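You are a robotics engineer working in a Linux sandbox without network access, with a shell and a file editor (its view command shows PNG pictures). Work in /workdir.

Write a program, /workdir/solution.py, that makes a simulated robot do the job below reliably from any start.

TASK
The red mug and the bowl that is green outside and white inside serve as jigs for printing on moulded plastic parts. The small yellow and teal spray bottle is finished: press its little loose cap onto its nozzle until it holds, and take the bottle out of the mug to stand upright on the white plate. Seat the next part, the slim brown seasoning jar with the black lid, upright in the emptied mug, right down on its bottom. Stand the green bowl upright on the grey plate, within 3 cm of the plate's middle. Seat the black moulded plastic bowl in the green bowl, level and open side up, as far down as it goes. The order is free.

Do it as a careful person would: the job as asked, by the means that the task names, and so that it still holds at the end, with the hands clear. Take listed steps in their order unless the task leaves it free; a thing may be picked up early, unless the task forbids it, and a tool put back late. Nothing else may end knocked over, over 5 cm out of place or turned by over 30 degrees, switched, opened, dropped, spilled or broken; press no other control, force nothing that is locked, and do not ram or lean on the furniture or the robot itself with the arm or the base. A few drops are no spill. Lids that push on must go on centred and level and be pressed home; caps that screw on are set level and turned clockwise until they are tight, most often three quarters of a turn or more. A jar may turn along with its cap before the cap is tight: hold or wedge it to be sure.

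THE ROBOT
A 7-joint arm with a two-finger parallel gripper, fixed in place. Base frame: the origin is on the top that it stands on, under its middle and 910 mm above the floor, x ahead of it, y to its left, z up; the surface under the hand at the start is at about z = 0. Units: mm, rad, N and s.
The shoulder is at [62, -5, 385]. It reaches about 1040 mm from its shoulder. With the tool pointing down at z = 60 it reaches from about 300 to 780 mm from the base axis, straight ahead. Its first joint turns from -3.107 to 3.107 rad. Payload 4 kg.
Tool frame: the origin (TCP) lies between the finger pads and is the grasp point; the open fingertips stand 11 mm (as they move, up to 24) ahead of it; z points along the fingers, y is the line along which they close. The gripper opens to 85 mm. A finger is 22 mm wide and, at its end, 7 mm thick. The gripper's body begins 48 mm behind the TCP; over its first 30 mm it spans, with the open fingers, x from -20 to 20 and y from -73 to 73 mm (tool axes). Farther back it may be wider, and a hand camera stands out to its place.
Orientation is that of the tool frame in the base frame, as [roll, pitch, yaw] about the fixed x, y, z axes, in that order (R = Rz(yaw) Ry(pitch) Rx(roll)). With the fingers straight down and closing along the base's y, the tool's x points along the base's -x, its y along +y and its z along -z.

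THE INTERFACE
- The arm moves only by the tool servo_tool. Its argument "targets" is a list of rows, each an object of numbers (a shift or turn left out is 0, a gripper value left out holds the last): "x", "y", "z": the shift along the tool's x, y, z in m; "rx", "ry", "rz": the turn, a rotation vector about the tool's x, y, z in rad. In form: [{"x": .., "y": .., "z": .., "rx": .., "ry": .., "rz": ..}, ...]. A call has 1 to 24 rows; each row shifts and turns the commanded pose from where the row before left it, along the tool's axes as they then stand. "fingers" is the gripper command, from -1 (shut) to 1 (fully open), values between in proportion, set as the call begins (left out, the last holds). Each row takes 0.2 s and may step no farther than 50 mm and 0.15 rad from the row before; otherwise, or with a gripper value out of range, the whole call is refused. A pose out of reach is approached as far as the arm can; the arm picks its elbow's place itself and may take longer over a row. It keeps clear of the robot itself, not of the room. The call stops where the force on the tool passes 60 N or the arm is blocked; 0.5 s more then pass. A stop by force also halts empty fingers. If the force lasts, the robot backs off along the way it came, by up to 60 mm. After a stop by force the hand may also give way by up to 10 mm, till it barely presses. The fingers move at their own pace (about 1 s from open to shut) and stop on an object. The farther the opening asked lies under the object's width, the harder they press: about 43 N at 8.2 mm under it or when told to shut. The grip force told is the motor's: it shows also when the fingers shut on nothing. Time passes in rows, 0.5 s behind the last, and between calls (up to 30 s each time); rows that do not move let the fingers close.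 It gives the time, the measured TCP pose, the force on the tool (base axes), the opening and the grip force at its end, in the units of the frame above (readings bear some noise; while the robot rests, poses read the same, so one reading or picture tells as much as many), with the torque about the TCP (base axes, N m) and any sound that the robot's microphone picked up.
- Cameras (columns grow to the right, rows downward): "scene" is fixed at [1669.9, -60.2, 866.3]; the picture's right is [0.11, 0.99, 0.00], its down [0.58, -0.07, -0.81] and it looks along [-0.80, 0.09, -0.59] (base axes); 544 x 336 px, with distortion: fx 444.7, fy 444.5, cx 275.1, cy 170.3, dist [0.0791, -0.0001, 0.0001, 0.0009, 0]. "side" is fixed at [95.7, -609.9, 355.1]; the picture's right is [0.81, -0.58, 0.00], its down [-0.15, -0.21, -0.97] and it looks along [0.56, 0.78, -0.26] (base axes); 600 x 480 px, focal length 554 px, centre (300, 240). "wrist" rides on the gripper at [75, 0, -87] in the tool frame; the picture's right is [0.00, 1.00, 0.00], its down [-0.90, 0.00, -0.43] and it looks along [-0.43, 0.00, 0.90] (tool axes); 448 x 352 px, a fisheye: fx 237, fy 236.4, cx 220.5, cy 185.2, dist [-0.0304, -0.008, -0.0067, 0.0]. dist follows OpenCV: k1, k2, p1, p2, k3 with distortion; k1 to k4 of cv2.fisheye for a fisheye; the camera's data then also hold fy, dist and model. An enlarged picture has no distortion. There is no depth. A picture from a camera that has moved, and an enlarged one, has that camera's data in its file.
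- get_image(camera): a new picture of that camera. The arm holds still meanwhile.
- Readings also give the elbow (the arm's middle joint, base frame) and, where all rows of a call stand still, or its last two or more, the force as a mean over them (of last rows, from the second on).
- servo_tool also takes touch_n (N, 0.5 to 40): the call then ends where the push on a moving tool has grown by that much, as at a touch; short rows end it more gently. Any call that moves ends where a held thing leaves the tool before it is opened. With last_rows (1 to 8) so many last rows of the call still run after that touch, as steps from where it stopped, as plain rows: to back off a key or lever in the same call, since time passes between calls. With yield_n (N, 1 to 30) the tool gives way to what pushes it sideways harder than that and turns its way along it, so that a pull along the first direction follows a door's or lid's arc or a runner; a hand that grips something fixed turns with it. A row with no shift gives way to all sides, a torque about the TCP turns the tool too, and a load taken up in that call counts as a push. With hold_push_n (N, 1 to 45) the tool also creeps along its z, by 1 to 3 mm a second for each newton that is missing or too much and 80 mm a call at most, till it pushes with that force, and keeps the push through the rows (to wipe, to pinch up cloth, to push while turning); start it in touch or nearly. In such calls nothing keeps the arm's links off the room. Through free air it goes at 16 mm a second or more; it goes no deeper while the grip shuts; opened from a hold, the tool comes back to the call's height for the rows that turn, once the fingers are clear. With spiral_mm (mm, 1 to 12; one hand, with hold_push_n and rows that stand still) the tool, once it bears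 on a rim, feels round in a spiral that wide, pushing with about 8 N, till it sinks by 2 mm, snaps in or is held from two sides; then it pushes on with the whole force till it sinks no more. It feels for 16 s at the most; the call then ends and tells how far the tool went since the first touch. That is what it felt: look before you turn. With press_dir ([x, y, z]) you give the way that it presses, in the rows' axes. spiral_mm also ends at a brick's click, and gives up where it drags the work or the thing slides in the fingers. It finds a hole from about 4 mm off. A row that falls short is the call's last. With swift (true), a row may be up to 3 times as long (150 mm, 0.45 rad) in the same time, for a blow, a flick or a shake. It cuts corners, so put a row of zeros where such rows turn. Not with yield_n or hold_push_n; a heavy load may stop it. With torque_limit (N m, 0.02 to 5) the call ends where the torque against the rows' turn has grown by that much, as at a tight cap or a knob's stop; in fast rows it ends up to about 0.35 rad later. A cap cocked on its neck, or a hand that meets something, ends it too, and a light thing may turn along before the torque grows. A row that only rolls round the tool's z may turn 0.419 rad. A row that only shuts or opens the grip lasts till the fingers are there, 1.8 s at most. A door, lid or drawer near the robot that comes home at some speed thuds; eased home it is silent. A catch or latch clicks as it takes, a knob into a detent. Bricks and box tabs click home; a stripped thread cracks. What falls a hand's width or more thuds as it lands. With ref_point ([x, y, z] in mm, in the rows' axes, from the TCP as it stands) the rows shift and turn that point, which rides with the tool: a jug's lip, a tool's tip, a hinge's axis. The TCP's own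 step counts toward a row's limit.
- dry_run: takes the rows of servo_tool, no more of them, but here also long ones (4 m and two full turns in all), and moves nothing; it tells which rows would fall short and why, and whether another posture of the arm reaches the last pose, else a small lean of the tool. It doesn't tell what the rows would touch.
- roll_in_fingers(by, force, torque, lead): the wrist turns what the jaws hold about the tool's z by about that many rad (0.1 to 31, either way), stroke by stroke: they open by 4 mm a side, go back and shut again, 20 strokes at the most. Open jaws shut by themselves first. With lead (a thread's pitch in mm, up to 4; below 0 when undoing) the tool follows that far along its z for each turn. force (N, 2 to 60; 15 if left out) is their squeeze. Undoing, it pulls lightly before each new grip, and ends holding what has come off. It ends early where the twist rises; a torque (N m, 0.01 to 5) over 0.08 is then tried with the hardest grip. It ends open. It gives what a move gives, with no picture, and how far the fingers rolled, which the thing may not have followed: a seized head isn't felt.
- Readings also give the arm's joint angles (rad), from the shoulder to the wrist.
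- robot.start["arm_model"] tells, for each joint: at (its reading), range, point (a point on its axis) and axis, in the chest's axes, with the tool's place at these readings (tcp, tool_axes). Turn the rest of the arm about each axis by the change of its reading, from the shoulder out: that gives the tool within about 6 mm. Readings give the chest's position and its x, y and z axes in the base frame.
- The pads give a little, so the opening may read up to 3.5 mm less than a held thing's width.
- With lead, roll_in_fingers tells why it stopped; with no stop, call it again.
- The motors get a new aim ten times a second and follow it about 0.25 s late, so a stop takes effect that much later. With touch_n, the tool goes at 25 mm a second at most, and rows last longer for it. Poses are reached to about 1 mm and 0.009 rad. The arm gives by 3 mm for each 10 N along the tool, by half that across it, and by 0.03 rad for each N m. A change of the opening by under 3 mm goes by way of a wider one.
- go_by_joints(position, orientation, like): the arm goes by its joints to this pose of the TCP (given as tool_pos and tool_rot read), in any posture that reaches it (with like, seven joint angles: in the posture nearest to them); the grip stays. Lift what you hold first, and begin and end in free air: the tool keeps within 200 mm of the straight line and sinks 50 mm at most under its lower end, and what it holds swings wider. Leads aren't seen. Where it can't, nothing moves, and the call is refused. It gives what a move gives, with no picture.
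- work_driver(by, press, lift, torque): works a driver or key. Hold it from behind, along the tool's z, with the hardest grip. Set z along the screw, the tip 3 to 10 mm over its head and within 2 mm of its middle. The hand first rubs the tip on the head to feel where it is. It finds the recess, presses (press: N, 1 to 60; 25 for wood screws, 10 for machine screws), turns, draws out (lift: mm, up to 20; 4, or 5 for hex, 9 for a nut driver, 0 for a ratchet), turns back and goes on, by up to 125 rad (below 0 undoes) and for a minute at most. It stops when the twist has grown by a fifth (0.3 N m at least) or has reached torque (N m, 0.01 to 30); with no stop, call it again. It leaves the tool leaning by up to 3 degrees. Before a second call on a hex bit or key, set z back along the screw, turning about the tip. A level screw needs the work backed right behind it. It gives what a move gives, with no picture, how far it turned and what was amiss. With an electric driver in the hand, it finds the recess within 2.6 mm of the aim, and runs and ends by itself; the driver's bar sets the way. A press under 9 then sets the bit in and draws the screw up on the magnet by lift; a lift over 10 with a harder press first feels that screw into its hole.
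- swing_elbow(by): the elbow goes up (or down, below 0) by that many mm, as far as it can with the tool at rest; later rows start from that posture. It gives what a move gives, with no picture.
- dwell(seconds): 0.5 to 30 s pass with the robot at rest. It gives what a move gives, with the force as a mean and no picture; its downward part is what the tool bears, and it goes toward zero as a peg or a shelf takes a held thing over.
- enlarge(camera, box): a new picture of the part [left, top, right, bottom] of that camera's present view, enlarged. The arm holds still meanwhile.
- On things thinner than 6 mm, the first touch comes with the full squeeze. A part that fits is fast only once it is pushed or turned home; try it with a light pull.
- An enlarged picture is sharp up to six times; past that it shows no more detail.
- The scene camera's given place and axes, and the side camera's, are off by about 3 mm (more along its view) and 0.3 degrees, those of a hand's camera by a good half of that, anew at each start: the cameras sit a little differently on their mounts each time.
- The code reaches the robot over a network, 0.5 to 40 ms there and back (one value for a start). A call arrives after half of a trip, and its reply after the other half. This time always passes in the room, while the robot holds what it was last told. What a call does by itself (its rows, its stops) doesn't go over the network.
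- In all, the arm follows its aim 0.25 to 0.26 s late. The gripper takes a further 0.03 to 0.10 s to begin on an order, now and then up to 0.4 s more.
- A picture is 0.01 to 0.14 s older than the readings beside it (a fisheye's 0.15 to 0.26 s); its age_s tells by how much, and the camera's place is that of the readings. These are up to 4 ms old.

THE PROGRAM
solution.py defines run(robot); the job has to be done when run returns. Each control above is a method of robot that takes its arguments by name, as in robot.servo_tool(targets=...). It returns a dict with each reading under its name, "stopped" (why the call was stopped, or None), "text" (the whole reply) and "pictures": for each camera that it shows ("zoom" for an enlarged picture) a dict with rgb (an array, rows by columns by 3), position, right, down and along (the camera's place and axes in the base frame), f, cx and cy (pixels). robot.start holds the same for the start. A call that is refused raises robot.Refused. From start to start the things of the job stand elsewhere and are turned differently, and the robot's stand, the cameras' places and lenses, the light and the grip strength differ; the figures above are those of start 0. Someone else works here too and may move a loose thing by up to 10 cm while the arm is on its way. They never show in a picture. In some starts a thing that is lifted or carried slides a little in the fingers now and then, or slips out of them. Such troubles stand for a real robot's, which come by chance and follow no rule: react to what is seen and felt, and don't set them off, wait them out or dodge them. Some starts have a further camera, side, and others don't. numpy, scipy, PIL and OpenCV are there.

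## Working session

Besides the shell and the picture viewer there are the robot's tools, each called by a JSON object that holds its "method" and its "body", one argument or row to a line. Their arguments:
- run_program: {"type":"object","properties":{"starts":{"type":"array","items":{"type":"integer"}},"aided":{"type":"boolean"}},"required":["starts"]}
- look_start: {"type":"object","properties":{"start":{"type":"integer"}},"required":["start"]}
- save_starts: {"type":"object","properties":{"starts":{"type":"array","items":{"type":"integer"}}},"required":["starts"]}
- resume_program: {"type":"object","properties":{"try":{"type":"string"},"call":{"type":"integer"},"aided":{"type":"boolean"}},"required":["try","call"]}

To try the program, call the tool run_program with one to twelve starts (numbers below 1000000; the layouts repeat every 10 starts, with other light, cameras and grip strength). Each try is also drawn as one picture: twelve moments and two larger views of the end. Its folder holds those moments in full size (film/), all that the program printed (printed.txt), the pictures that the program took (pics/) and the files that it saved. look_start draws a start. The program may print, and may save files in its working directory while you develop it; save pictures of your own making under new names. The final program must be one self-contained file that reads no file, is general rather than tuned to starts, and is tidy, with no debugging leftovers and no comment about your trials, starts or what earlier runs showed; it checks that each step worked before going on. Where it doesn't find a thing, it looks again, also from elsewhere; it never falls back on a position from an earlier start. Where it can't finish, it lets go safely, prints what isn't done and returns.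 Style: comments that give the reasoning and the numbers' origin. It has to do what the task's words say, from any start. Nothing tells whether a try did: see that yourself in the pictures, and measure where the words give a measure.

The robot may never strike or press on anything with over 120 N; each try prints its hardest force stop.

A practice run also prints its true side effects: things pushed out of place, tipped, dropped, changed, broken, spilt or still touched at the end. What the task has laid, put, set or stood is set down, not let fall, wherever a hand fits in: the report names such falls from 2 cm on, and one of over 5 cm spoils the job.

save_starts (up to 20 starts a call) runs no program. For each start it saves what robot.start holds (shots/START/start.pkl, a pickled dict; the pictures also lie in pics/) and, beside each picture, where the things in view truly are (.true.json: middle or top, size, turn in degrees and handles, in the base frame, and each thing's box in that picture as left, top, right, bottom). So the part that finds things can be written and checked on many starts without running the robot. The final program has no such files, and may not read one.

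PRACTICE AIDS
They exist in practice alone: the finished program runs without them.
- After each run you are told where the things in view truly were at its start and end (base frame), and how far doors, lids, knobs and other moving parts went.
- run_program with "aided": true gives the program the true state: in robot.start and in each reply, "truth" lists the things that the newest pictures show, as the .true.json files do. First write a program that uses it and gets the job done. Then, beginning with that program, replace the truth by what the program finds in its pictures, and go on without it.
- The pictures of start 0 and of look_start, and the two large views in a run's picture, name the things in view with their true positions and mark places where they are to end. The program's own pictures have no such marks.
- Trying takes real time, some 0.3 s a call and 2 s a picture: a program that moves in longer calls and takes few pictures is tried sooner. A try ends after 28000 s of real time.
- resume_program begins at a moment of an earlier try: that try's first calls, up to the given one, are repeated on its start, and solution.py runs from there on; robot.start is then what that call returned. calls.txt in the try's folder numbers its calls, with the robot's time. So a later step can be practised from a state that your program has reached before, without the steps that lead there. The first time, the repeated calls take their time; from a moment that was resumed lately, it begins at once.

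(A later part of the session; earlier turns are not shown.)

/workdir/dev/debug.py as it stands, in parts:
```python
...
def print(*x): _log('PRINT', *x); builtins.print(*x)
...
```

View /workdir/dev/sheet.png

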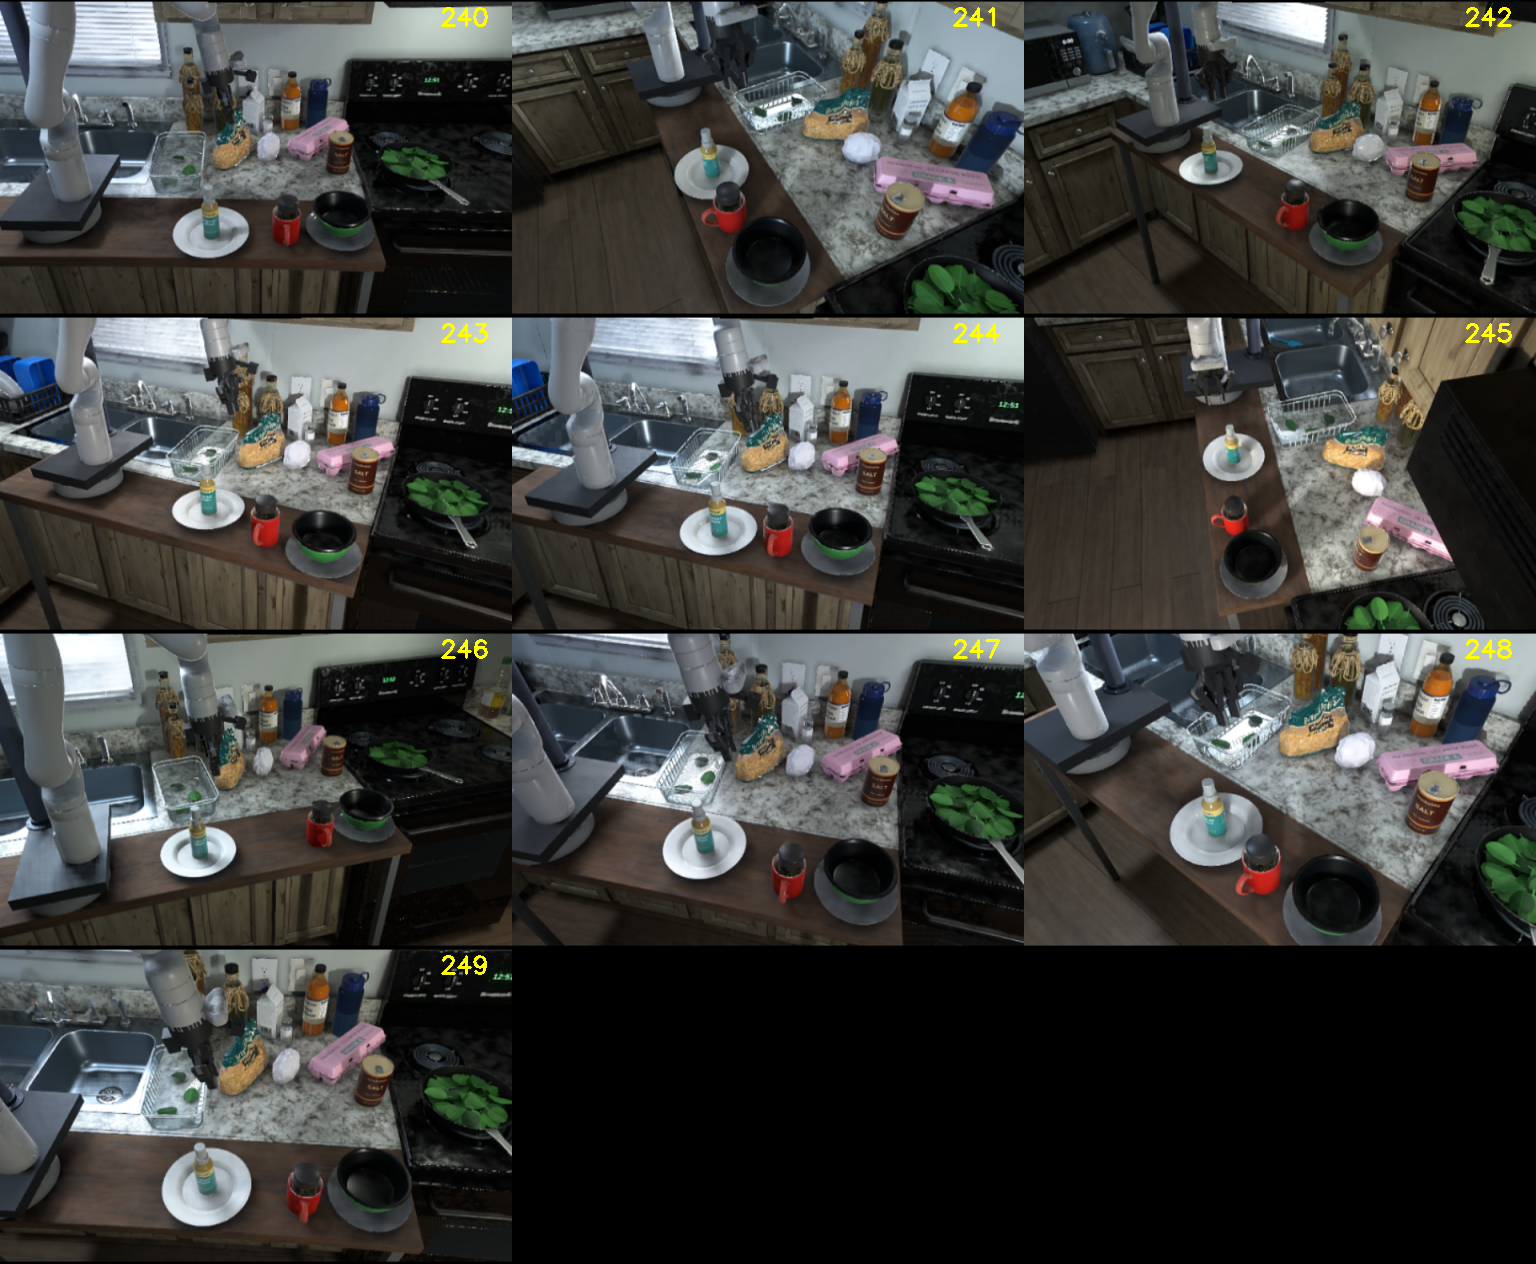

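View /workdir/runs/041_start247/film.png

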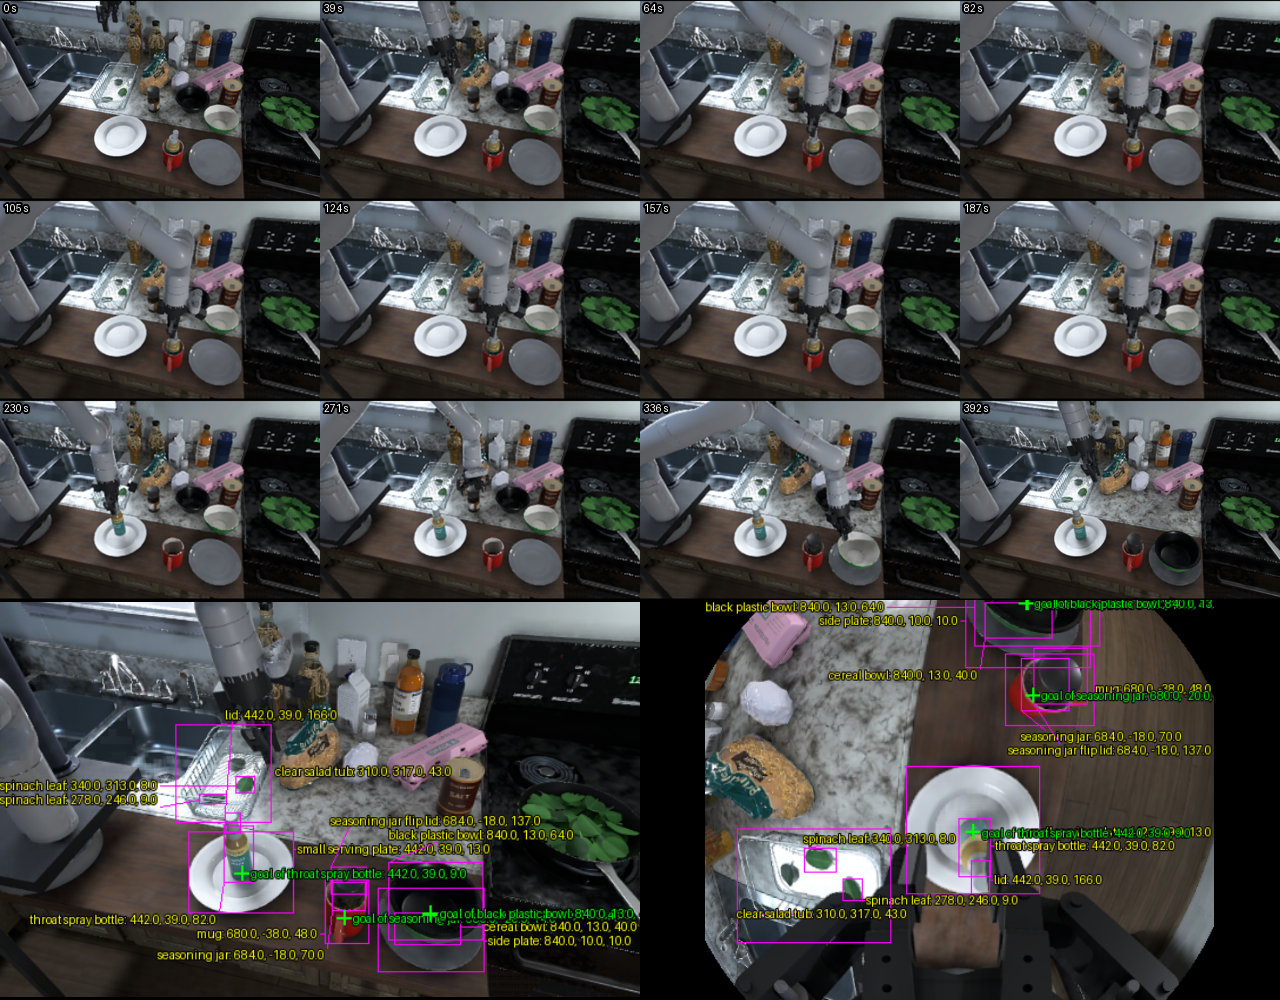

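```bash
cd /workdir && wc -l solution.py && grep -n "^def \|^class \|    def " solution.py && ls runs/041_start247/pics | head -80
```

```text
1291 solution.py
21:def unit(v):
25:def heading(angle):
29:def turn(vector):
33:def angle_between(a, b):
41:class Shape:
54:    def __init__(self, profile, lines, paint, mark, least, handle=(0, 0)):
89:class Body:
92:    def __init__(self, kind, foot, axis=UP):
98:    def tilt(self):
102:    def middle(self):
106:    def top(self):
109:    def at(self, height):
112:    def moved(self, shift=(0., 0., 0.), rotation=np.eye(3), about=(0., 0., 0.)):
116:    def facing(self, eye):
123:    def circle(self, radius, height, eye, count):
130:    def outline(self, eye):
159:    def hides(self, points, eye, margin):
167:    def distances(self, points):
179:def fingertip(opening):
184:class View:
187:    def __init__(self, picture, hand=None, whole=None, mount_error=0.):
205:    def project(self, points):
220:    def pixels_per_mm(self, point):
223:    def sees(self, points, others=()):
247:    def sample(image, pixels):
253:    def tensor(self, blur):
259:    def colour(self, name):
278:def gradient_products(lab, blur):
294:def visible_outline(view, body, others):
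306:def edge_profiles(view, pixels, normals, offsets, blur):
315:def paint_score(view, body, others):
326:def judge(view, body, others, blur=1.):
336:def fit(views, body, others, shifts, turns=(), about=None, reach=4.):
380:def verdict(views, body, others):
387:def spot(view, kind, level, middle, reach, count):
399:    def plane(z):
402:    def band(r):
432:class Trouble(Exception):
436:def bearing_of(vector):
440:def pointing_down(bearing, lean=0.):
446:def blend(first, last, part):
455:class Arm:
458:    def __init__(self, robot):
463:    def note(self, reply):
473:    def unfold(self):
480:    def way(self, place, axes, count=30):
485:    def steps(self, place, axes, count):
491:    def stroke(self, place, axes, pace=35., touch=None):
507:    def move(self, place, axes=None, within=None):
521:    def lower(self, depth, touch, pace=2.):
526:    def fingers(self, opening):
531:    def borne(self):
536:    def look(self, *bodies):
558:class Grip:
567:    def __init__(self, radius, height, ahead, lean, opening, widths, play):
571:    def fits(self, width):
574:    def pose(self, body, out, side, pitch):
616:def wrist(place, axes):
621:def spare_reach(place, axes):
625:def reachable(spot, height, axes):
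631:def hand_balls(place, axes, opening):
643:def awkwardness(place, axes, opening, obstacles, room, swing):
681:def apart(a, b):
686:def clash(a, b):
696:def along_sight(body, eye, rise):
702:class Job:
703:    def __init__(self, robot):
717:    def hold(self, body):
720:    def carried(self):
723:    def others(self, kind):
727:    def holder_of(self, body):
732:    def seat(self, kind, holder):
736:    def rested(self, body):
742:    def measure(self, old, views):
752:    def or_askew(self, upright, guesses, views):
765:    def search(self, kind, views, middle, reach):
793:    def recognise(self, kind, views):
802:    def survey(self, kinds):
825:    def still_at(self, kind, views, within):
837:    def notice_changes(self, views, busy):
845:    def measure_held(self, views):
852:        def slide(body):
868:    def true_up_camera(self):
888:    def clear_height(self, place, axes):
906:    def rise(self, place, axes):
915:    def travel(self, place, axes):
931:    def widen_room(self):
937:    def obstacles(self, body):
944:    def best_grip(self, body, side, pitch, shunned=None):
957:    def plan_grip(self, body, goal, shunned):
973:    def approach(self, kind, style):
1000:    def pick(self, goal):
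1021:    def let_go(self, grip):
1031:    def upright_at(self, foot, axes):
1038:    def plan_setting(self, goal):
1048:    def bring_over(self, holder, gap):
1080:    def set_down(self, foot, entry):
1104:    def inspect(self, kind):
1113:    def name_bottle(self, kind):
1119:    def take_up(self, goal):
1127:    def transfer(self, kind, holder):
1138:    def set_aside(self):
1148:    def over_nozzle(self):
1153:    def feel_onto_nozzle(self, spread):
1170:    def cap_bottle(self):
1197:    def kinds(self):
1202:    def open_steps(self):
1214:    def content(self, kind):
1219:    def due_steps(self):
1225:    def put_back(self):
1238:    def empty_hand(self):
1251:    def take_stock(self):
1262:    def work(self):
1275:    def run(self):
1290:def run(robot):
000_scene.json
000_scene.png
000_side.json
000_side.png
000_wrist.json
000_wrist.png
005_wrist.json
005_wrist.png
009_wrist.json
009_wrist.png
016_wrist.json
016_wrist.png
019_wrist.json
019_wrist.png
020_zoom.json
020_zoom.png
025_wrist.json
025_wrist.png
029_wrist.json
029_wrist.png
030_zoom.json
030_zoom.png
035_wrist.json
035_wrist.png
036_zoom.json
036_zoom.png
066_wrist.json
066_wrist.png
067_zoom.json
067_zoom.png
096_wrist.json
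096_wrist.png
097_zoom.json
097_zoom.png
125_wrist.json
125_wrist.png
126_zoom.json
126_zoom.png
160_wrist.json
160_wrist.png
161_zoom.json
161_zoom.png
165_wrist.json
165_wrist.png
168_wrist.json
168_wrist.png
169_zoom.json
169_zoom.png
174_wrist.json
174_wrist.png
179_wrist.json
179_wrist.png
180_zoom.json
180_zoom.png
184_wrist.json
184_wrist.png
193_wrist.json
193_wrist.png
194_zoom.json
194_zoom.png
200_wrist.json
200_wrist.png
203_wrist.json
203_wrist.png
204_zoom.json
204_zoom.png
208_wrist.json
208_wrist.png
219_wrist.json
219_wrist.png
222_wrist.json
222_wrist.png
223_zoom.json
223_zoom.png
228_wrist.json
228_wrist.png
233_wrist.json
233_wrist.png
234_zoom.json
234_zoom.png
```

```bash
cd /workdir && sed -n 1,130p solution.py
```

```text
"""Caps the spray bottle, stands it on the white plate, and sets up the two printing jigs.

All things of the job are bodies of revolution. They are found and measured by laying their
outlines onto the edges in the hand camera's pictures: from high up at first, from close by before
each grip, and in the fingers before each setting down, because a thing may have been moved or may
have slid. Heights are felt, not assumed. After any trouble, and at the end, the hand is emptied,
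the whole table is looked over again, and whatever is not in its place is done anew.

Lengths are in mm, angles in rad and forces in N, in the base frame unless a comment says otherwise.
"""

from collections import Counter

import cv2
import numpy as np
from scipy.spatial.transform import Rotation

UP = np.array([0., 0., 1.])


def unit(v):
    return v / np.linalg.norm(v)


def heading(angle):
    return np.array([np.cos(angle), np.sin(angle), 0.])


def turn(vector):
    return Rotation.from_rotvec(vector).as_matrix()


def angle_between(a, b):
    return np.arccos(np.clip(a @ b, -1., 1.))


# ---------------------------------------------------------------------------
# The things of the job
# ---------------------------------------------------------------------------

class Shape:
    """A thing of the job as a body of revolution; all figures in mm.

    profile: (radius, height) corners of the outer wall from the foot up.
    lines:   (radius, height) of circles that show as edges inside the outline.
    paint:   (colour, radius, height, share): at least that share of the circle has that colour.
             A hollow's colour is read on circles just above the rim, where the body cannot hide them.
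    mark:    (radius, height) of the circle by which the thing is first spotted from above.
    least:   the score that a find must reach: higher for plain round things, which have look-alikes
             in a kitchen, lower for those that are partly clear or as dark as the table.
    handle:  (radius, height) of the room that a handle may take up, whichever way it points.
    """

    def __init__(self, profile, lines, paint, mark, least, handle=(0, 0)):
        self.profile = np.array(profile, float)
        self.lines, self.paint, self.mark, self.least = lines, paint, mark, least
        self.radius, self.height = self.profile.max(axis=0)
        # Cross sections 6 mm apart stand in for the solid, for lines of sight and for clearances.
        self.heights = np.union1d(self.profile[:, 1], np.arange(0, self.height, 6.))
        self.radii = np.interp(self.heights, self.profile[:, 1], self.profile[:, 0])
        self.girths = np.maximum(self.radii, handle[0] * (self.heights < handle[1]))


# The profiles are measured from enlarged pictures of the parts.
BOTTLE_WALL = [(23, 0), (23, 108.5), (21.4, 115), (15.4, 124.9), (15.5, 125), (15.3, 140.3), (14, 142.4)]
BOTTLE_PAINT = [("yellow", 22, 113, .45), ("yellow", 19, 120, .5), ("pale", 13, 143, .7)]
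SHAPES = {
    "cap": Shape([(12, 0), (12.1, 31), (11, 32)], [],
                 [("pale", 4, 32, .9), ("pale", 8.5, 32, .7), ("pale", 12, 16, .55)], (12, 31), .72),
    "bottle": Shape(BOTTLE_WALL + [(8, 143), (8.1, 152)], [(15.5, 125)], BOTTLE_PAINT, (15.5, 135), .42),
    "capped bottle": Shape(BOTTLE_WALL + [(12, 143.5), (12.1, 174), (11, 175)], [(15.5, 125)],
                           BOTTLE_PAINT[:2] + [("pale", 7, 175, .8)], (15.5, 135), .42),
    "jar": Shape([(26.5, 0), (28.5, 6), (28.3, 129.5), (24, 133)], [(28.4, 67.5), (28.4, 102.5)],
                 [("dark", 10, 134, .6), ("dark", 22, 133, .7), ("dark", 28.5, 116, .7)], (28.5, 129), .42),
    "mug": Shape([(37, 0), (38.6, 4.5), (39.1, 93.6), (38.2, 95.3)], [(36.7, 95.2)],
                 [("red", 39, 80, .55), ("red", 39, 45, .6)], (38, 95), .45, handle=(77, 85)),
    "green bowl": Shape([(33, 0), (35, 8), (52.5, 21), (65, 35), (70.7, 47.5), (74.8, 65.3), (74.4, 67)],
                        [(73.7, 67)], [("pale", 20, 67, .9), ("pale", 65, 67, .9), ("green", 70.7, 47, .35)],
                        (74, 67), .62),
    "black bowl": Shape([(55, 0), (56.5, 3.5), (70, 51), (82.7, 53.4), (81, 58.3)], [],
                        [("black", 45, 59, .6), ("black", 65, 59, .6)], (82, 56), .62),
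    "white plate": Shape([(60, 0), (110.1, 23.7), (109.8, 24.6)], [],
                         [("white", 80, 25, .8), ("white", 100, 25, .8)], (110, 24), .62),
    "grey plate": Shape([(60, 0), (100, 18.1), (99, 20.3)], [],
                        [("grey", 70, 21, .7), ("grey", 90, 21, .7)], (100, 19), .62),
}


class Body:
    """A shape at a place: the middle of its foot and the direction of its axis."""

    def __init__(self, kind, foot, axis=UP):
        self.kind, self.shape = kind, SHAPES[kind]
        self.foot, self.axis = np.array(foot, float), unit(np.array(axis, float))
        self.score = 0.

    @property
    def tilt(self):
        return angle_between(self.axis, UP)

    @property
    def middle(self):
        return self.at(self.shape.height / 2)

    @property
    def top(self):
        return self.at(self.shape.height)

    def at(self, height):
        return self.foot + height * self.axis

    def moved(self, shift=(0., 0., 0.), rotation=np.eye(3), about=(0., 0., 0.)):
        about = np.asarray(about)
        return Body(self.kind, about + rotation @ (self.foot - about) + shift, rotation @ self.axis)

    def facing(self, eye):
        """Radial axes toward and across the eye, and the eye's radius and height."""
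        height = (eye - self.foot) @ self.axis
        out = eye - self.at(height) + np.array([1e-4, 2e-4, 3e-4])
        toward = unit(out - (out @ self.axis) * self.axis)
        return toward, np.cross(self.axis, toward), np.linalg.norm(out), height

    def circle(self, radius, height, eye, count):
        """Points of a circle, its tangents there and the cosines of their bearings from the eye."""
        toward, across = self.facing(eye)[:2]
        angle = (np.arange(count)[:, None] + .5) * 2 * np.pi / count
        cos, sin = np.cos(angle), np.sin(angle)
        return self.at(height) + radius * (cos * toward + sin * across), cos * across - sin * toward, cos[:, 0]

    def outline(self, eye):
```

```bash
cd /workdir && sed -n 425,625p solution.py
```

```text
    return [Body(kind, (x[i, j], y[i, j], level)) for i, j in peaks]


# ---------------------------------------------------------------------------
# The arm
# ---------------------------------------------------------------------------

class Trouble(Exception):
    """A step did not go as planned; the text says how."""


def bearing_of(vector):
    return np.arctan2(vector[1], vector[0])


def pointing_down(bearing, lean=0.):
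    """Tool axes with the hand camera toward the bearing and the fingers down, or leaning that way."""
    x = heading(bearing)
    return np.column_stack([x, np.cross(x, UP), -UP]) @ turn((0, lean, 0))


def blend(first, last, part):
    """Tool axes part of the way from first to last. The camera swings round by the far side,
    because the last joint has its stop where the camera faces the robot."""
    bearings = [bearing_of(axes[:, 0]) for axes in (first, last)]
    leans = [Rotation.from_matrix(pointing_down(bearing).T @ axes).as_rotvec()
             for bearing, axes in zip(bearings, (first, last))]
    return pointing_down(np.interp(part, (0, 1), bearings)) @ turn(leans[0] + part * (leans[1] - leans[0]))


class Arm:
    """The robot's controls in terms of poses in the base frame."""

    def __init__(self, robot):
        self.robot, self.loaded = robot, False
        self.mount_error = np.zeros(3)  # of the hand camera, in tool axes
        self.note(robot.start)

    def note(self, reply):
        self.reply = reply
        self.place = np.array(reply["tool_pos"], float)
        self.axes = Rotation.from_euler("xyz", reply["tool_rot"]).as_matrix()
        self.opening = reply["gripper_width"]
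        # The thinnest thing, the black bowl's wall, reads 3 mm.
        if self.loaded and (self.opening < 1.5 or "left the tool" in (reply["stopped"] or "")):
            self.loaded = False
            raise Trouble("the thing left the fingers")

    def unfold(self):
        """Takes the posture with the elbow up and the wrist's rolls at zero, high over the table:
        from there the hand can turn far either way."""
        orientation = Rotation.from_matrix(pointing_down(0.)).as_euler("xyz")
        self.note(self.robot.go_by_joints(position=[560, 0, 330], orientation=orientation.tolist(),
                                          like=[0, .6, 0, 1.3, 0, 1.24, 0]))

    def way(self, place, axes, count=30):
        """The poses along the straight way to the given one, in that many steps."""
        return [(self.place + part * (place - self.place), blend(self.axes, axes, part))
                for part in np.linspace(0, 1, count + 1)]

    def steps(self, place, axes, count):
        """That way as shifts (m) and turns, each in the tool's axes as they then stand."""
        way = self.way(place, axes, count)
        return np.array([[*(end - start) @ old / 1000, *Rotation.from_matrix(old.T @ new).as_rotvec()]
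                         for (start, old), (end, new) in zip(way, way[1:])])

    def stroke(self, place, axes, pace=35., touch=None):
        """Goes straight to the pose at pace mm a row, or at 0.11 rad of the 0.15 that a row may
        turn. Tells whether a touch (N) ended the way."""
        twist = 30 * np.linalg.norm(self.steps(place, axes, 30)[:, 3:], axis=1).max()
        count = int(max(np.linalg.norm(place - self.place) / pace, twist / .11)) + 1
        rows = [dict(zip(("x", "y", "z", "rx", "ry", "rz"), step)) for step in self.steps(place, axes, count).tolist()]
        for i in range(0, count, 24):
            self.note(self.robot.servo_tool(targets=rows[i:i + 24], **({"touch_n": touch} if touch else {})))
            if self.reply["stopped"] and not touch:
                raise Trouble("the arm stopped: " + self.reply["stopped"])
            if self.reply["stopped"]:
                return True
        if np.linalg.norm(self.place - place) > 25:
            raise Trouble("the arm fell short")
        return False

    def move(self, place, axes=None, within=None):
        """Goes to the pose through free air. Friction in the joints leaves the tool a little off,
        so for close work the rest is made up until it is within that many mm."""
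        axes = self.axes if axes is None else axes
        self.stroke(place, axes)
        for _ in range(4 if within else 0):
            # The heaviest load weighs under 5 N.
            if np.linalg.norm(self.reply["ft_force"]) > 12:
                raise Trouble("the hand has met something")
            askew = Rotation.from_matrix(self.axes.T @ axes).magnitude()
            if np.linalg.norm(self.place - place) < within and askew < .01:
                break
            self.stroke(place, axes)

    def lower(self, depth, touch, pace=2.):
        """Goes down till it touches. The stop comes 0.25 s late and the arm gives 3 mm for 10 N,
        so the overshoot is about 4 N for each mm of pace."""
        return self.stroke(self.place - depth * UP, self.axes, pace, touch)

    def fingers(self, opening):
        self.loaded = False
        self.note(self.robot.servo_tool(targets=[{}], fingers=float(np.clip(opening / 42.5 - 1, -1, 1))))
        self.loaded = opening == 0 and self.opening > 1.5

    def borne(self):
        """The weight that the tool bears, as a mean over a second."""
        self.note(self.robot.dwell(seconds=1.))
        return -self.reply["mean force"][2]

    def look(self, *bodies):
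        """A picture from the hand, and a second, enlarged one of the given bodies if that adds detail."""
        # The picture is up to 0.26 s older than the pose that comes with it, so the arm rests first.
        self.note(self.robot.dwell(seconds=.5))
        hand, error = (self.place, self.axes, self.opening), self.axes @ self.mount_error
        whole = View(self.robot.get_image(camera="wrist")["pictures"]["wrist"], hand, None, error)
        if not bodies:
            return [whole]
        pixels = whole.project(np.vstack([body.outline(whole.eye)[0] for body in bodies]))
        middle = (pixels.min(axis=0) + pixels.max(axis=0)) / 2
        # Enlarging is sharp up to six times, which is a box of 76 px; past half the picture it gains little.
        half = max(38, np.ptp(pixels, axis=0).max() / 2 + 12)
        if half > 110 or (middle < half).any() or (middle + half > whole.lab.shape[1::-1]).any():
            return [whole]
        box = [int(round(edge)) for edge in (*(middle - half), *(middle + half))]
        return [whole, View(self.robot.enlarge(camera="wrist", box=box)["pictures"]["zoom"], hand, whole, error)]


# ---------------------------------------------------------------------------
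# Choosing grips and ways
# ---------------------------------------------------------------------------

class Grip:
    """How a thing is held; mm and rad.

    The point at (radius, height) of the thing lies on the tool's axis, ahead of the TCP by
    ahead. lean is that of the wall between the pads. The fingers come at opening, and shut
    they should read within widths. play is how far the thing's weight may turn it in the
    pads, about the tool's x and y.
    """

    def __init__(self, radius, height, ahead, lean, opening, widths, play):
        self.radius, self.height, self.ahead, self.lean = radius, height, ahead, lean
        self.opening, self.widths, self.play = opening, widths, play

    def fits(self, width):
        return self.widths[0] <= width <= self.widths[1]

    def pose(self, body, out, side, pitch):
        """The tool's pose with the pads closing along the radial direction out, pitched about that."""
        out = unit(out - (out @ body.axis) * body.axis)
        z = -np.cos(self.lean) * body.axis - np.sin(self.lean) * out
        y = side * (np.cos(self.lean) * out - np.sin(self.lean) * body.axis)
        axes = np.column_stack([np.cross(y, z), y, z]) @ turn((0, pitch, 0))
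        return body.at(self.height) + self.radius * out - self.ahead * axes[:, 2], axes


GRIPS = {
    # The fingertips end 10 mm above the cap's open end, clear of the bottle's collar.
    "cap": Grip(0, 21, 12, 0., 50, (21, 27), (0., 0.)),
    # Only the collar stands out of the mug far enough; the fingertips stay 5 mm above the shoulder.
    "bottle": Grip(0, 134, 19, 0., 58, (27, 34), (.01, .04)),
    # By the lid, so that the fingertips end above the mug's rim. The flip lid's tab adds 4 mm to the
    # width; a pad on it could lift the lid, so such a grip does not pass.
    "jar": Grip(0, 112, 5, 0., 85, (53, 58.3), (.01, .04)),
    # The bowls are wider than the gripper and are pinched at the rim.
    "green bowl": Grip(73, 54.5, 12, .26, 36, (6, 15), (.06, .06)),
    # 15 mm deep: seated, this rim stands only 19 mm above the green one.
    "black bowl": Grip(71.5, 52, 16.5, .32, 30, (2, 8), (.06, .06)),
}
GRIPS["capped bottle"] = GRIPS["bottle"]

# How far above its holder's foot a thing's foot lies when it is seated there.
SEATS = {
    "cap": {"bottle": 143.},
    "bottle": {"mug": 7., "white plate": 6.},
    "capped bottle": {"mug": 7., "white plate": 6.},
    "jar": {"mug": 7.},
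    "green bowl": {"grey plate": 6.},
    "black bowl": {"green bowl": 28.5},
}

SHOULDER = np.array([60., 0., 385.])
ARM_LENGTH = 735.  # from the shoulder to the wrist, outstretched
EYE = np.array([75., 0., -87.])  # the hand camera's place in the tool frame
CRUISE = 215.  # the empty hand crosses at this height, its fingertips above the capped bottle (183 mm)
STAND_OFF = 60.  # this far back from any grip the fingertips are clear of the thing
COMPASS = np.array([heading(angle) for angle in np.radians(np.arange(0, 360, 10))])


def wrist(place, axes):
    """By the arm's model the wrist lies 309.5 mm behind the TCP."""
    return place - 309.5 * axes[:, 2]


def spare_reach(place, axes):
    return ARM_LENGTH - np.linalg.norm(wrist(place, axes) - SHOULDER)


def reachable(spot, height, axes):
```

```bash
cd /workdir && sed -n 840,890p solution.py; echo ...; sed -n 995,1030p solution.py; echo ...; sed -n 1100,1291p solution.py
```

```text
            if kind != busy and judge(views[0], old, self.others(kind))[1] > .7:
                body = self.recognise(kind, views[:1])
                if body and apart(body, old) > 10:
                    self.things[kind] = body

    def measure_held(self, views):
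        """Measures how the thing sits in the fingers. It may have slid along the pads or turned a
        little; each mm of a supposed slide must be paid for with a better match."""
        x, y, z = self.arm.axes.T
        grip, known = GRIPS[self.held.kind], self.carried()
        turns, pads = [grip.play[0] * x, grip.play[1] * y], self.arm.place + grip.ahead * z

        def slide(body):
            return body.at(grip.height) - known.at(grip.height)

        fits = [fit(views, known.moved(shift), [], [4 * x, y, 4 * z], turns, pads)
                for shift in (0 * x, 7 * x, -7 * x, 7 * z, -7 * z)]
        body = max(fits, key=lambda body: body.score - .004 * np.linalg.norm(slide(body)))
        if not grip.radius and abs(slide(body) @ z) < 2:
            # Depth from size is good to 2 mm only, and its error would pass into the sideways place.
            body = fit(views, body.moved(-(slide(body) @ z) * z), [], [4 * x, y], turns, pads)
        if body.kind == "black bowl" and angle_between(body.axis, known.axis) < LEVEL:
            # Unless it has clearly turned, the pads keep this thin wall truer than a picture can tell.
            body = fit(views, known.moved(body.top - known.top), [], [4 * x, y, 4 * z])
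        if body.score < STILL_THERE:
            raise Trouble("the %s has slipped too far in the fingers" % body.kind)
        self.hold(body)

    def true_up_camera(self):
        """The gripped cap stands on the table, midway between the pads. How far the pictures put it
        from there tells how far the hand camera is off its told place, in depth and sideways."""
        arm = self.arm
        views, body = arm.look(self.carried()), self.carried()
        level, across, error = body.foot[2], arm.axes[:, 1], np.zeros(3)
        for _ in range(3):
            seen = fit(views, body, [], 4 * np.eye(3))
            step = along_sight(seen, views[0].eye, level - seen.foot[2])
            step += ((arm.place - seen.foot - step) @ across) * across
            body, error = seen.moved(step), error + step
            for view in views:
                view.eye = view.eye + step
        # The camera is told to be off by about 2 mm; four times that is a false match.
        if seen.score > STILL_THERE and np.linalg.norm(error) < 8:
            arm.mount_error += error @ arm.axes
            self.hold(body)

    # -- Moving --

    def clear_height(self, place, axes):
        """The least height of the TCP at which the hand and its load pass over that spot."""
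        point = np.append(place[:2], 0.)
...
                arm.move(place, axes, within=1.2)
                return True
        arm.move(place - STAND_OFF * axes[:, 2], axes)
        return False

    def pick(self, goal):
        """Grips a thing in a way that also suits setting it down as the goal shows it."""
        arm, kind, grip = self.arm, goal.kind, GRIPS[goal.kind]
        shunned = None
        for _ in range(5):
            style = self.plan_grip(self.things[kind], goal, shunned)
            if not self.approach(kind, style):
                continue
            arm.fingers(0)
            if grip.fits(arm.opening):
                self.seated.discard(kind)
                self.origin = arm.place, arm.axes
                self.hold(self.things.pop(kind))
                self.swing = -style[1] * np.pi / 2 if grip.radius else 0.
                return
            shunned = style[0]
            self.let_go(grip)
        # What was seen may have been something else, so the thing is to be sought afresh.
        del self.things[kind]
        raise Trouble("no sound grip on the %s" % kind)

    def let_go(self, grip):
        """Opens in two stages, so that the thing is free before the fingers go fast, and backs off."""
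        arm = self.arm
        self.held = None
        arm.fingers(min(arm.opening + 8, grip.opening))
        arm.fingers(grip.opening)
        arm.move(arm.place - STAND_OFF * arm.axes[:, 2])

    # -- Setting down --

...
        self.seated.add(kind)
        self.let_go(GRIPS[kind])
        return True

    def inspect(self, kind):
        """Measures a thing that has been let go, and makes sure that the bottle still has its cap."""
        views = self.arm.look(self.things[kind])
        if self.still_at(kind, views, STRAYED) and kind == "capped bottle":
            bare = fit(views, Body("bottle", self.things[kind].foot), self.others(kind), FLAT)
            if bare.score > self.things[kind].score + .1:
                self.name_bottle("bottle")
                raise Trouble("the cap is off the bottle")

    def name_bottle(self, kind):
        self.things[kind] = Body(kind, self.things.pop(self.bottle).foot)
        self.bottle = kind

    # -- The steps --

    def take_up(self, goal):
        """Grips and lifts a thing. Only what has come up straight is taken across the others."""
        self.pick(goal)
        self.rise(*self.upright_at(goal.foot, self.plan_setting(goal)))
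        self.measure_held(self.arm.look(self.carried()))
        if not GRIPS[goal.kind].fits(self.arm.opening):
            raise Trouble("the %s hangs crooked in the fingers" % goal.kind)

    def transfer(self, kind, holder):
        """Takes a thing and seats it in the middle of its holder."""
        self.take_up(self.seat(kind, holder))
        for _ in range(3):
            self.bring_over(holder, 18.)
            if any(step[0] == holder for step in self.due_steps()):
                return self.set_aside()
            if self.set_down(self.seat(kind, holder).foot, SHAPES[holder].height + 12 - SEATS[kind][holder]):
                return self.inspect(kind)
        raise Trouble("the %s does not go down into the %s" % (kind, holder))

    def set_aside(self):
        """Stands the held thing where it was first found, so that its holder can be put in place.
        The last 80 mm are felt, in case something has been moved there."""
        home = self.homes[self.held.kind]
        self.travel(*self.upright_at(home.foot + 80 * UP, self.plan_setting(home)))
        self.measure_held(self.arm.look(self.carried()))
        if not self.set_down(home.foot, 80.):
            raise Trouble("the %s does not go down in its old place" % home.kind)
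        self.inspect(home.kind)

    def over_nozzle(self):
        """Whether the held cap is well down over the nozzle, of whose 9 mm it slides over 7 freely."""
        cap, bottle = self.carried(), self.things.get("bottle")
        return bool(bottle) and apart(cap, bottle) < 6 and cap.foot[2] < bottle.top[2] - 4

    def feel_onto_nozzle(self, spread):
        """Lowers the held cap over the nozzle. It has 0.6 mm of play there, no more than the arm's
        own scatter, and the bottle stands too loosely to be rubbed on. So where the cap's edge lands
        on the nozzle it is lifted and tried again, along a sunflower spiral of that spread."""
        arm, tip = self.arm, self.things["bottle"].top
        axes = self.upright_at(tip, arm.axes)[1]
        for k in range(10):
            arm.move(*self.upright_at(tip + spread * np.sqrt(k) * heading(2.4 * k) + 5 * UP, axes))
            arm.lower(20, 3, 1.)
            if self.over_nozzle():
                return True
            # The nozzle's top tells the cap's height in the fingers better than the picture did.
            cap = self.carried()
            if 1 < abs(tip[2] - cap.foot[2]) < 8:
                self.hold(cap.moved(along_sight(cap, arm.place + arm.axes @ EYE, tip[2] - cap.foot[2])))
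        return False

    def cap_bottle(self):
        """Presses the cap onto the nozzle, and tries it with a light pull."""
        arm = self.arm
        unloaded = arm.borne()
        self.pick(self.seat("cap", "bottle"))
        if not self.over_nozzle():
            self.true_up_camera()
        # The snap takes about 10 N.
        for spread, push in ((.25, 20), (.4, 20), (.3, 28), (.55, 28)):
            if not self.over_nozzle():
                # From 35 mm above, the camera sees the whole nozzle past the cap.
                self.bring_over("bottle", 35.)
                if not self.feel_onto_nozzle(spread):
                    continue
            clear = arm.place + 12 * UP
            arm.lower(20, push, 1.)
            # A cap that holds takes the bottle (2 N) up with it; one that does not comes clear.
            arm.move(clear, within=2.)
            if arm.borne() - unloaded > 1.:
                arm.lower(24, 4, 1.5)
                self.let_go(GRIPS["cap"])
                self.name_bottle("capped bottle")
                return self.inspect(self.bottle)
        raise Trouble("the cap does not hold on the nozzle")

    # -- The whole --

    def kinds(self):
        """All things, each holder before what may stand in it."""
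        loose = ["white plate", "grey plate", "green bowl", "black bowl", "mug", self.bottle, "jar"]
        return loose + ["cap"] * (self.bottle == "bottle")

    def open_steps(self):
        """What still has to go where, going by the latest measurements. The jar, which tips easily,
        is safe in the mug before the bowls are handled beside its place."""
        steps = [("cap", "bottle")] * (self.bottle == "bottle")
        for kind, holder in ((self.bottle, "white plate"), ("jar", "mug"),
                             ("green bowl", "grey plate"), ("black bowl", "green bowl")):
            body, base = self.things.get(kind), self.things.get(holder)
            in_place = body and base and apart(body, base) < LEEWAY[holder] and body.tilt < LEVEL
            if not (in_place and kind in self.seated):
                steps.append((kind, holder))
        return steps

    def content(self, kind):
        """What stands in or on a thing, if anything. A cap on the nozzle does not count."""
        return next((body.kind for body in self.things.values()
                     if body.kind != "cap" and self.holder_of(body) is self.things[kind]), None)

    def due_steps(self):
        """The open steps, of five tries each, whose things have been found and whose holder is free."""
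        return [(kind, holder) for kind, holder in self.open_steps()
                if self.tries[kind, holder] < 5 and {kind, holder, self.bottle} <= set(self.things)
                and self.content(holder) in (None, kind)]

    def put_back(self):
        """Lowers the held thing till it meets something: where it came from or, failing that, here."""
        arm, (place, axes) = self.arm, self.origin
        # It may hang lower than was measured, a bowl that has swung down by as much as its radius.
        self.hold(self.carried().moved(-self.held.shape.radius * UP))
        try:
            if np.linalg.norm((arm.place - place)[:2]) > 8:
                self.travel(np.append(place[:2], self.clear_height(place, axes)), axes)
        except self.troubles as trouble:
            print("On the way back:", trouble)
        if arm.loaded:
            arm.lower(arm.place[2] - place[2] + 20, 4, 3.)

    def empty_hand(self):
        """Sets down what is in the fingers, if anything, and takes the hand clear."""
        arm = self.arm
        if self.held and self.held.kind == "cap" and self.over_nozzle():
            # A cap on the nozzle stays there: it might take the bottle along.
            self.things["cap"] = self.seat("cap", "bottle")
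        elif self.held and arm.loaded:
            self.put_back()
        if self.held:
            self.let_go(GRIPS[self.held.kind])
        elif arm.place[2] < CRUISE:
            arm.move(arm.place - min(STAND_OFF, CRUISE - arm.place[2]) * arm.axes[:, 2])

    def take_stock(self):
        """Empties the hand and looks at everything anew. Tells whether that could be done."""
        for _ in range(3):
            try:
                self.empty_hand()
                self.survey(self.kinds())
                return True
            except self.troubles as trouble:
                print("Trouble:", trouble)
        return False

    def work(self):
        """Works off the steps that are due, till there is trouble or none is left."""
        while self.due_steps():
            kind, holder = self.due_steps()[0]
            self.tries[kind, holder] += 1
            if kind == "cap":
                self.cap_bottle()
            elif self.content(kind):
                self.take_up(self.homes[self.content(kind)])
                self.set_aside()
            else:
                self.transfer(kind, holder)

    def run(self):
        """Takes stock and works, till a survey shows nothing more that can be done."""
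        try:
            self.arm.unfold()
        except self.troubles as trouble:
            print("Trouble:", trouble)
        while self.take_stock() and self.due_steps():
            try:
                self.work()
            except self.troubles as trouble:
                print("Trouble:", trouble)
        for kind, holder in self.open_steps():
            print("Not done: seating the %s in or on the %s." % (kind, holder))


def run(robot):
    Job(robot).run()
```

```bash
cd /workdir && python3 - <<'E'
from PIL import Image
n=['020_zoom','030_zoom','036_zoom','067_zoom','097_zoom','126_zoom','161_zoom','169_zoom']
ims=[Image.open(f'runs/041_start247/pics/{k}.png').convert('RGB') for k in n]
print([i.size for i in ims])
W=400
sheet=Image.new('RGB',(W*4,W*2))
for k,i in enumerate(ims):
    i.thumbnail((W,W)); sheet.paste(i,(W*(k%4),W*(k//4)))
sheet.save('dev/z247.png')
E
for d in runs/040_* runs/041_*; do echo $d $(wc -l < $d/calls.txt); done
```

```text
[(448, 448), (448, 448), (448, 448), (448, 448), (448, 448), (448, 448), (448, 448), (448, 448)]
runs/040_start230 193
runs/040_start231 208
runs/040_start232 212
runs/040_start233 209
runs/040_start234 230
runs/040_start235 200
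runs/040_start236 215
runs/040_start237 229
runs/040_start238 224
runs/040_start239 216
runs/041_start240 198
runs/041_start241 217
runs/041_start242 208
runs/041_start243 222
runs/041_start244 225
runs/041_start245 203
runs/041_start246 208
runs/041_start247 301
runs/041_start248 203
runs/041_start249 202
```

View /workdir/dev/z247.png

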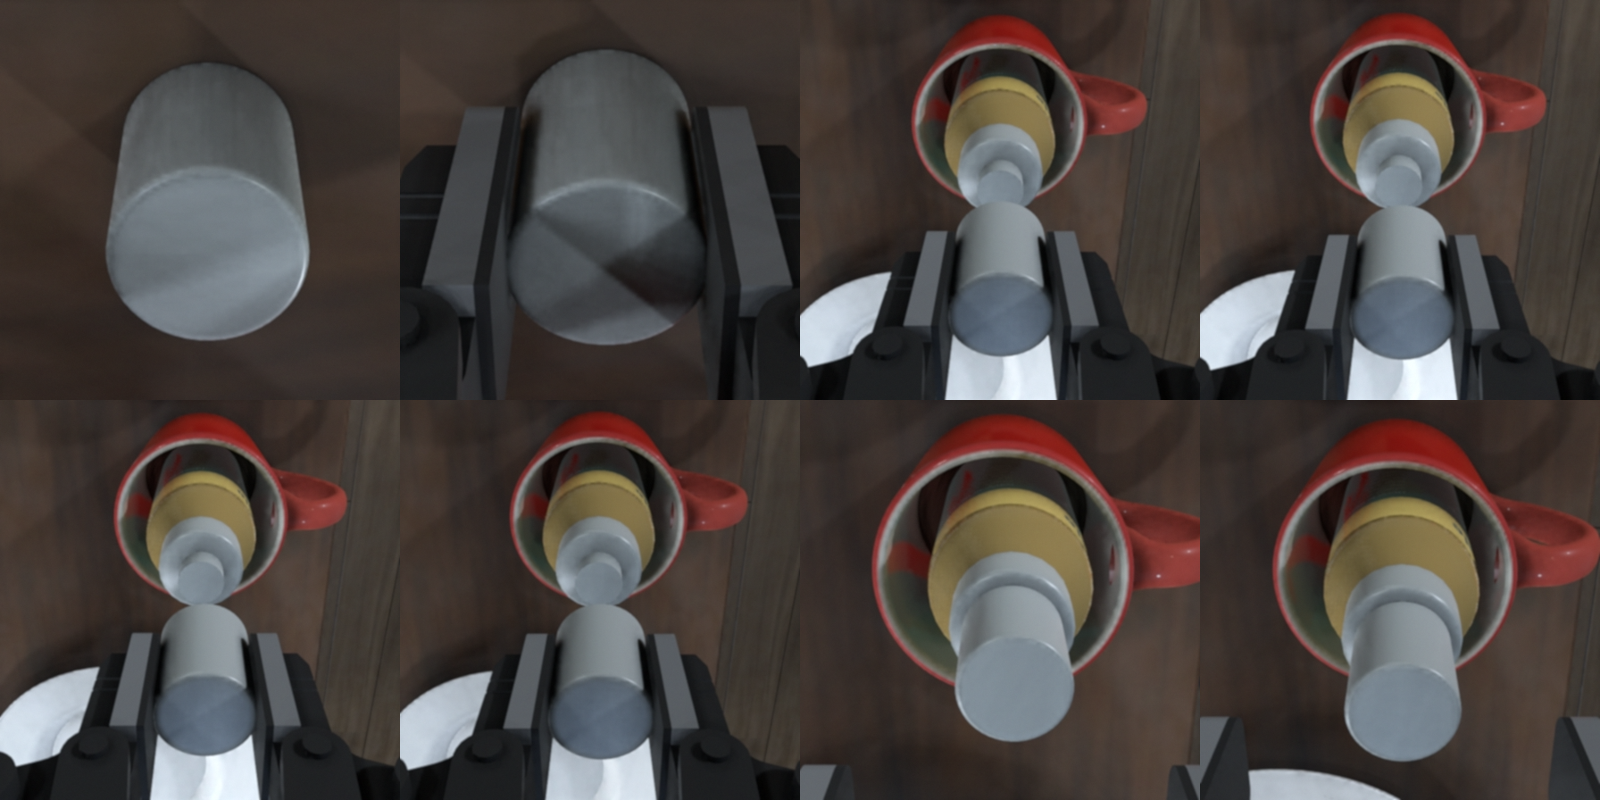

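```bash
cd /workdir && python3 - <<'E'
import glob,re
# number of touches on the nozzle per try: count the servo calls between the look over the nozzle and the pull test
for d in sorted(glob.glob('runs/04[01]_start*')):
    L=[l.split() for l in open(d+'/calls.txt')]
    names=[l[3] for l in L]; t=[float(l[1]) for l in L]
    # runs of consecutive servo_tool calls
    runs=[];k=0
    for i,n in enumerate(names+['x']):
        if n=='servo_tool': k+=1
        else:
            if k>=7: runs.append((i-k+1,k))
            k=0
    print(d,runs, t[-1])
E
ls dev | head -100
```

```text
runs/040_start230 [(65, 7)] 252.2
runs/040_start231 [(87, 8), (155, 7)] 278.2
runs/040_start232 [(31, 10), (145, 7)] 311.4
runs/040_start233 [(87, 8), (156, 8)] 276.2
runs/040_start234 [(31, 15), (76, 7), (99, 11), (134, 10), (174, 7)] 297.1
runs/040_start235 [] 288.2
runs/040_start236 [(66, 10), (107, 8), (147, 7)] 313.1
runs/040_start237 [(31, 22), (83, 7), (106, 8), (175, 7)] 303.3
runs/040_start238 [(31, 20), (140, 8)] 300.6
runs/040_start239 [(31, 20)] 295.4
runs/041_start240 [(140, 9)] 253.3
runs/041_start241 [(89, 8)] 276.7
runs/041_start242 [(31, 10), (143, 9)] 291.0
runs/041_start243 [(33, 10), (73, 7), (97, 8), (130, 10)] 289.0
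runs/041_start244 [(33, 13), (78, 7), (101, 8), (134, 7), (172, 7)] 289.3
runs/041_start245 [(67, 7), (105, 8)] 282.1
runs/041_start246 [(67, 7), (105, 7), (144, 9)] 300.0
runs/041_start247 [(31, 22), (56, 22), (81, 22), (106, 22), (180, 8)] 392.2
runs/041_start248 [(31, 10), (148, 7)] 265.4
runs/041_start249 [(31, 9), (109, 7)] 259.6
a1.py
a10.py
a11.py
a12.py
a13.py
a14.py
a2.py
a3.py
a4.py
a5.py
a6.py
a7.py
a8.py
a9.py
b_out.png
build.sh
cal.pkl
cal.py
data.py
debug.py
e1.py
e10.py
e11.py
e12.py
e13.py
e14.py
e2.py
e3.py
e4.py
e4base.py
e5.py
e6.py
e7.py
e8.py
e9.py
ends.py
ev.sh
fin.py
g_out.png
job.py
job_v1.py
job_v2.py
job_v3.py
job_v4.py
job_v5.py
job_v6.py
job_v7.py
job_v8.py
job_v9.py
kin.py
lg.sh
lib0.py
map.py
mk8.sh
mk9.sh
mont.py
o1.py
o2.py
off.py
p2.py
prof.py
prog.py
r1.py
r2.py
r3.py
r4.py
r5.py
rec.py
sheet.png
sheet.py
sheet214.png
sheet216.png
sol_023.py
sol_036.py
sol_040.py
t1.py
t2.py
t220.py
t3.py
t4.py
t5.py
tp.pkl
tp.py
tp10.py
tp11.py
tp12.py
tp13.py
tp2.py
tp3.pkl
tp3.py
tp4.py
tp5.py
tp6.py
tp7.pkl
tp7.py
tp8.py
tp9.py
ts.pkl
ts.py
v1.py
```

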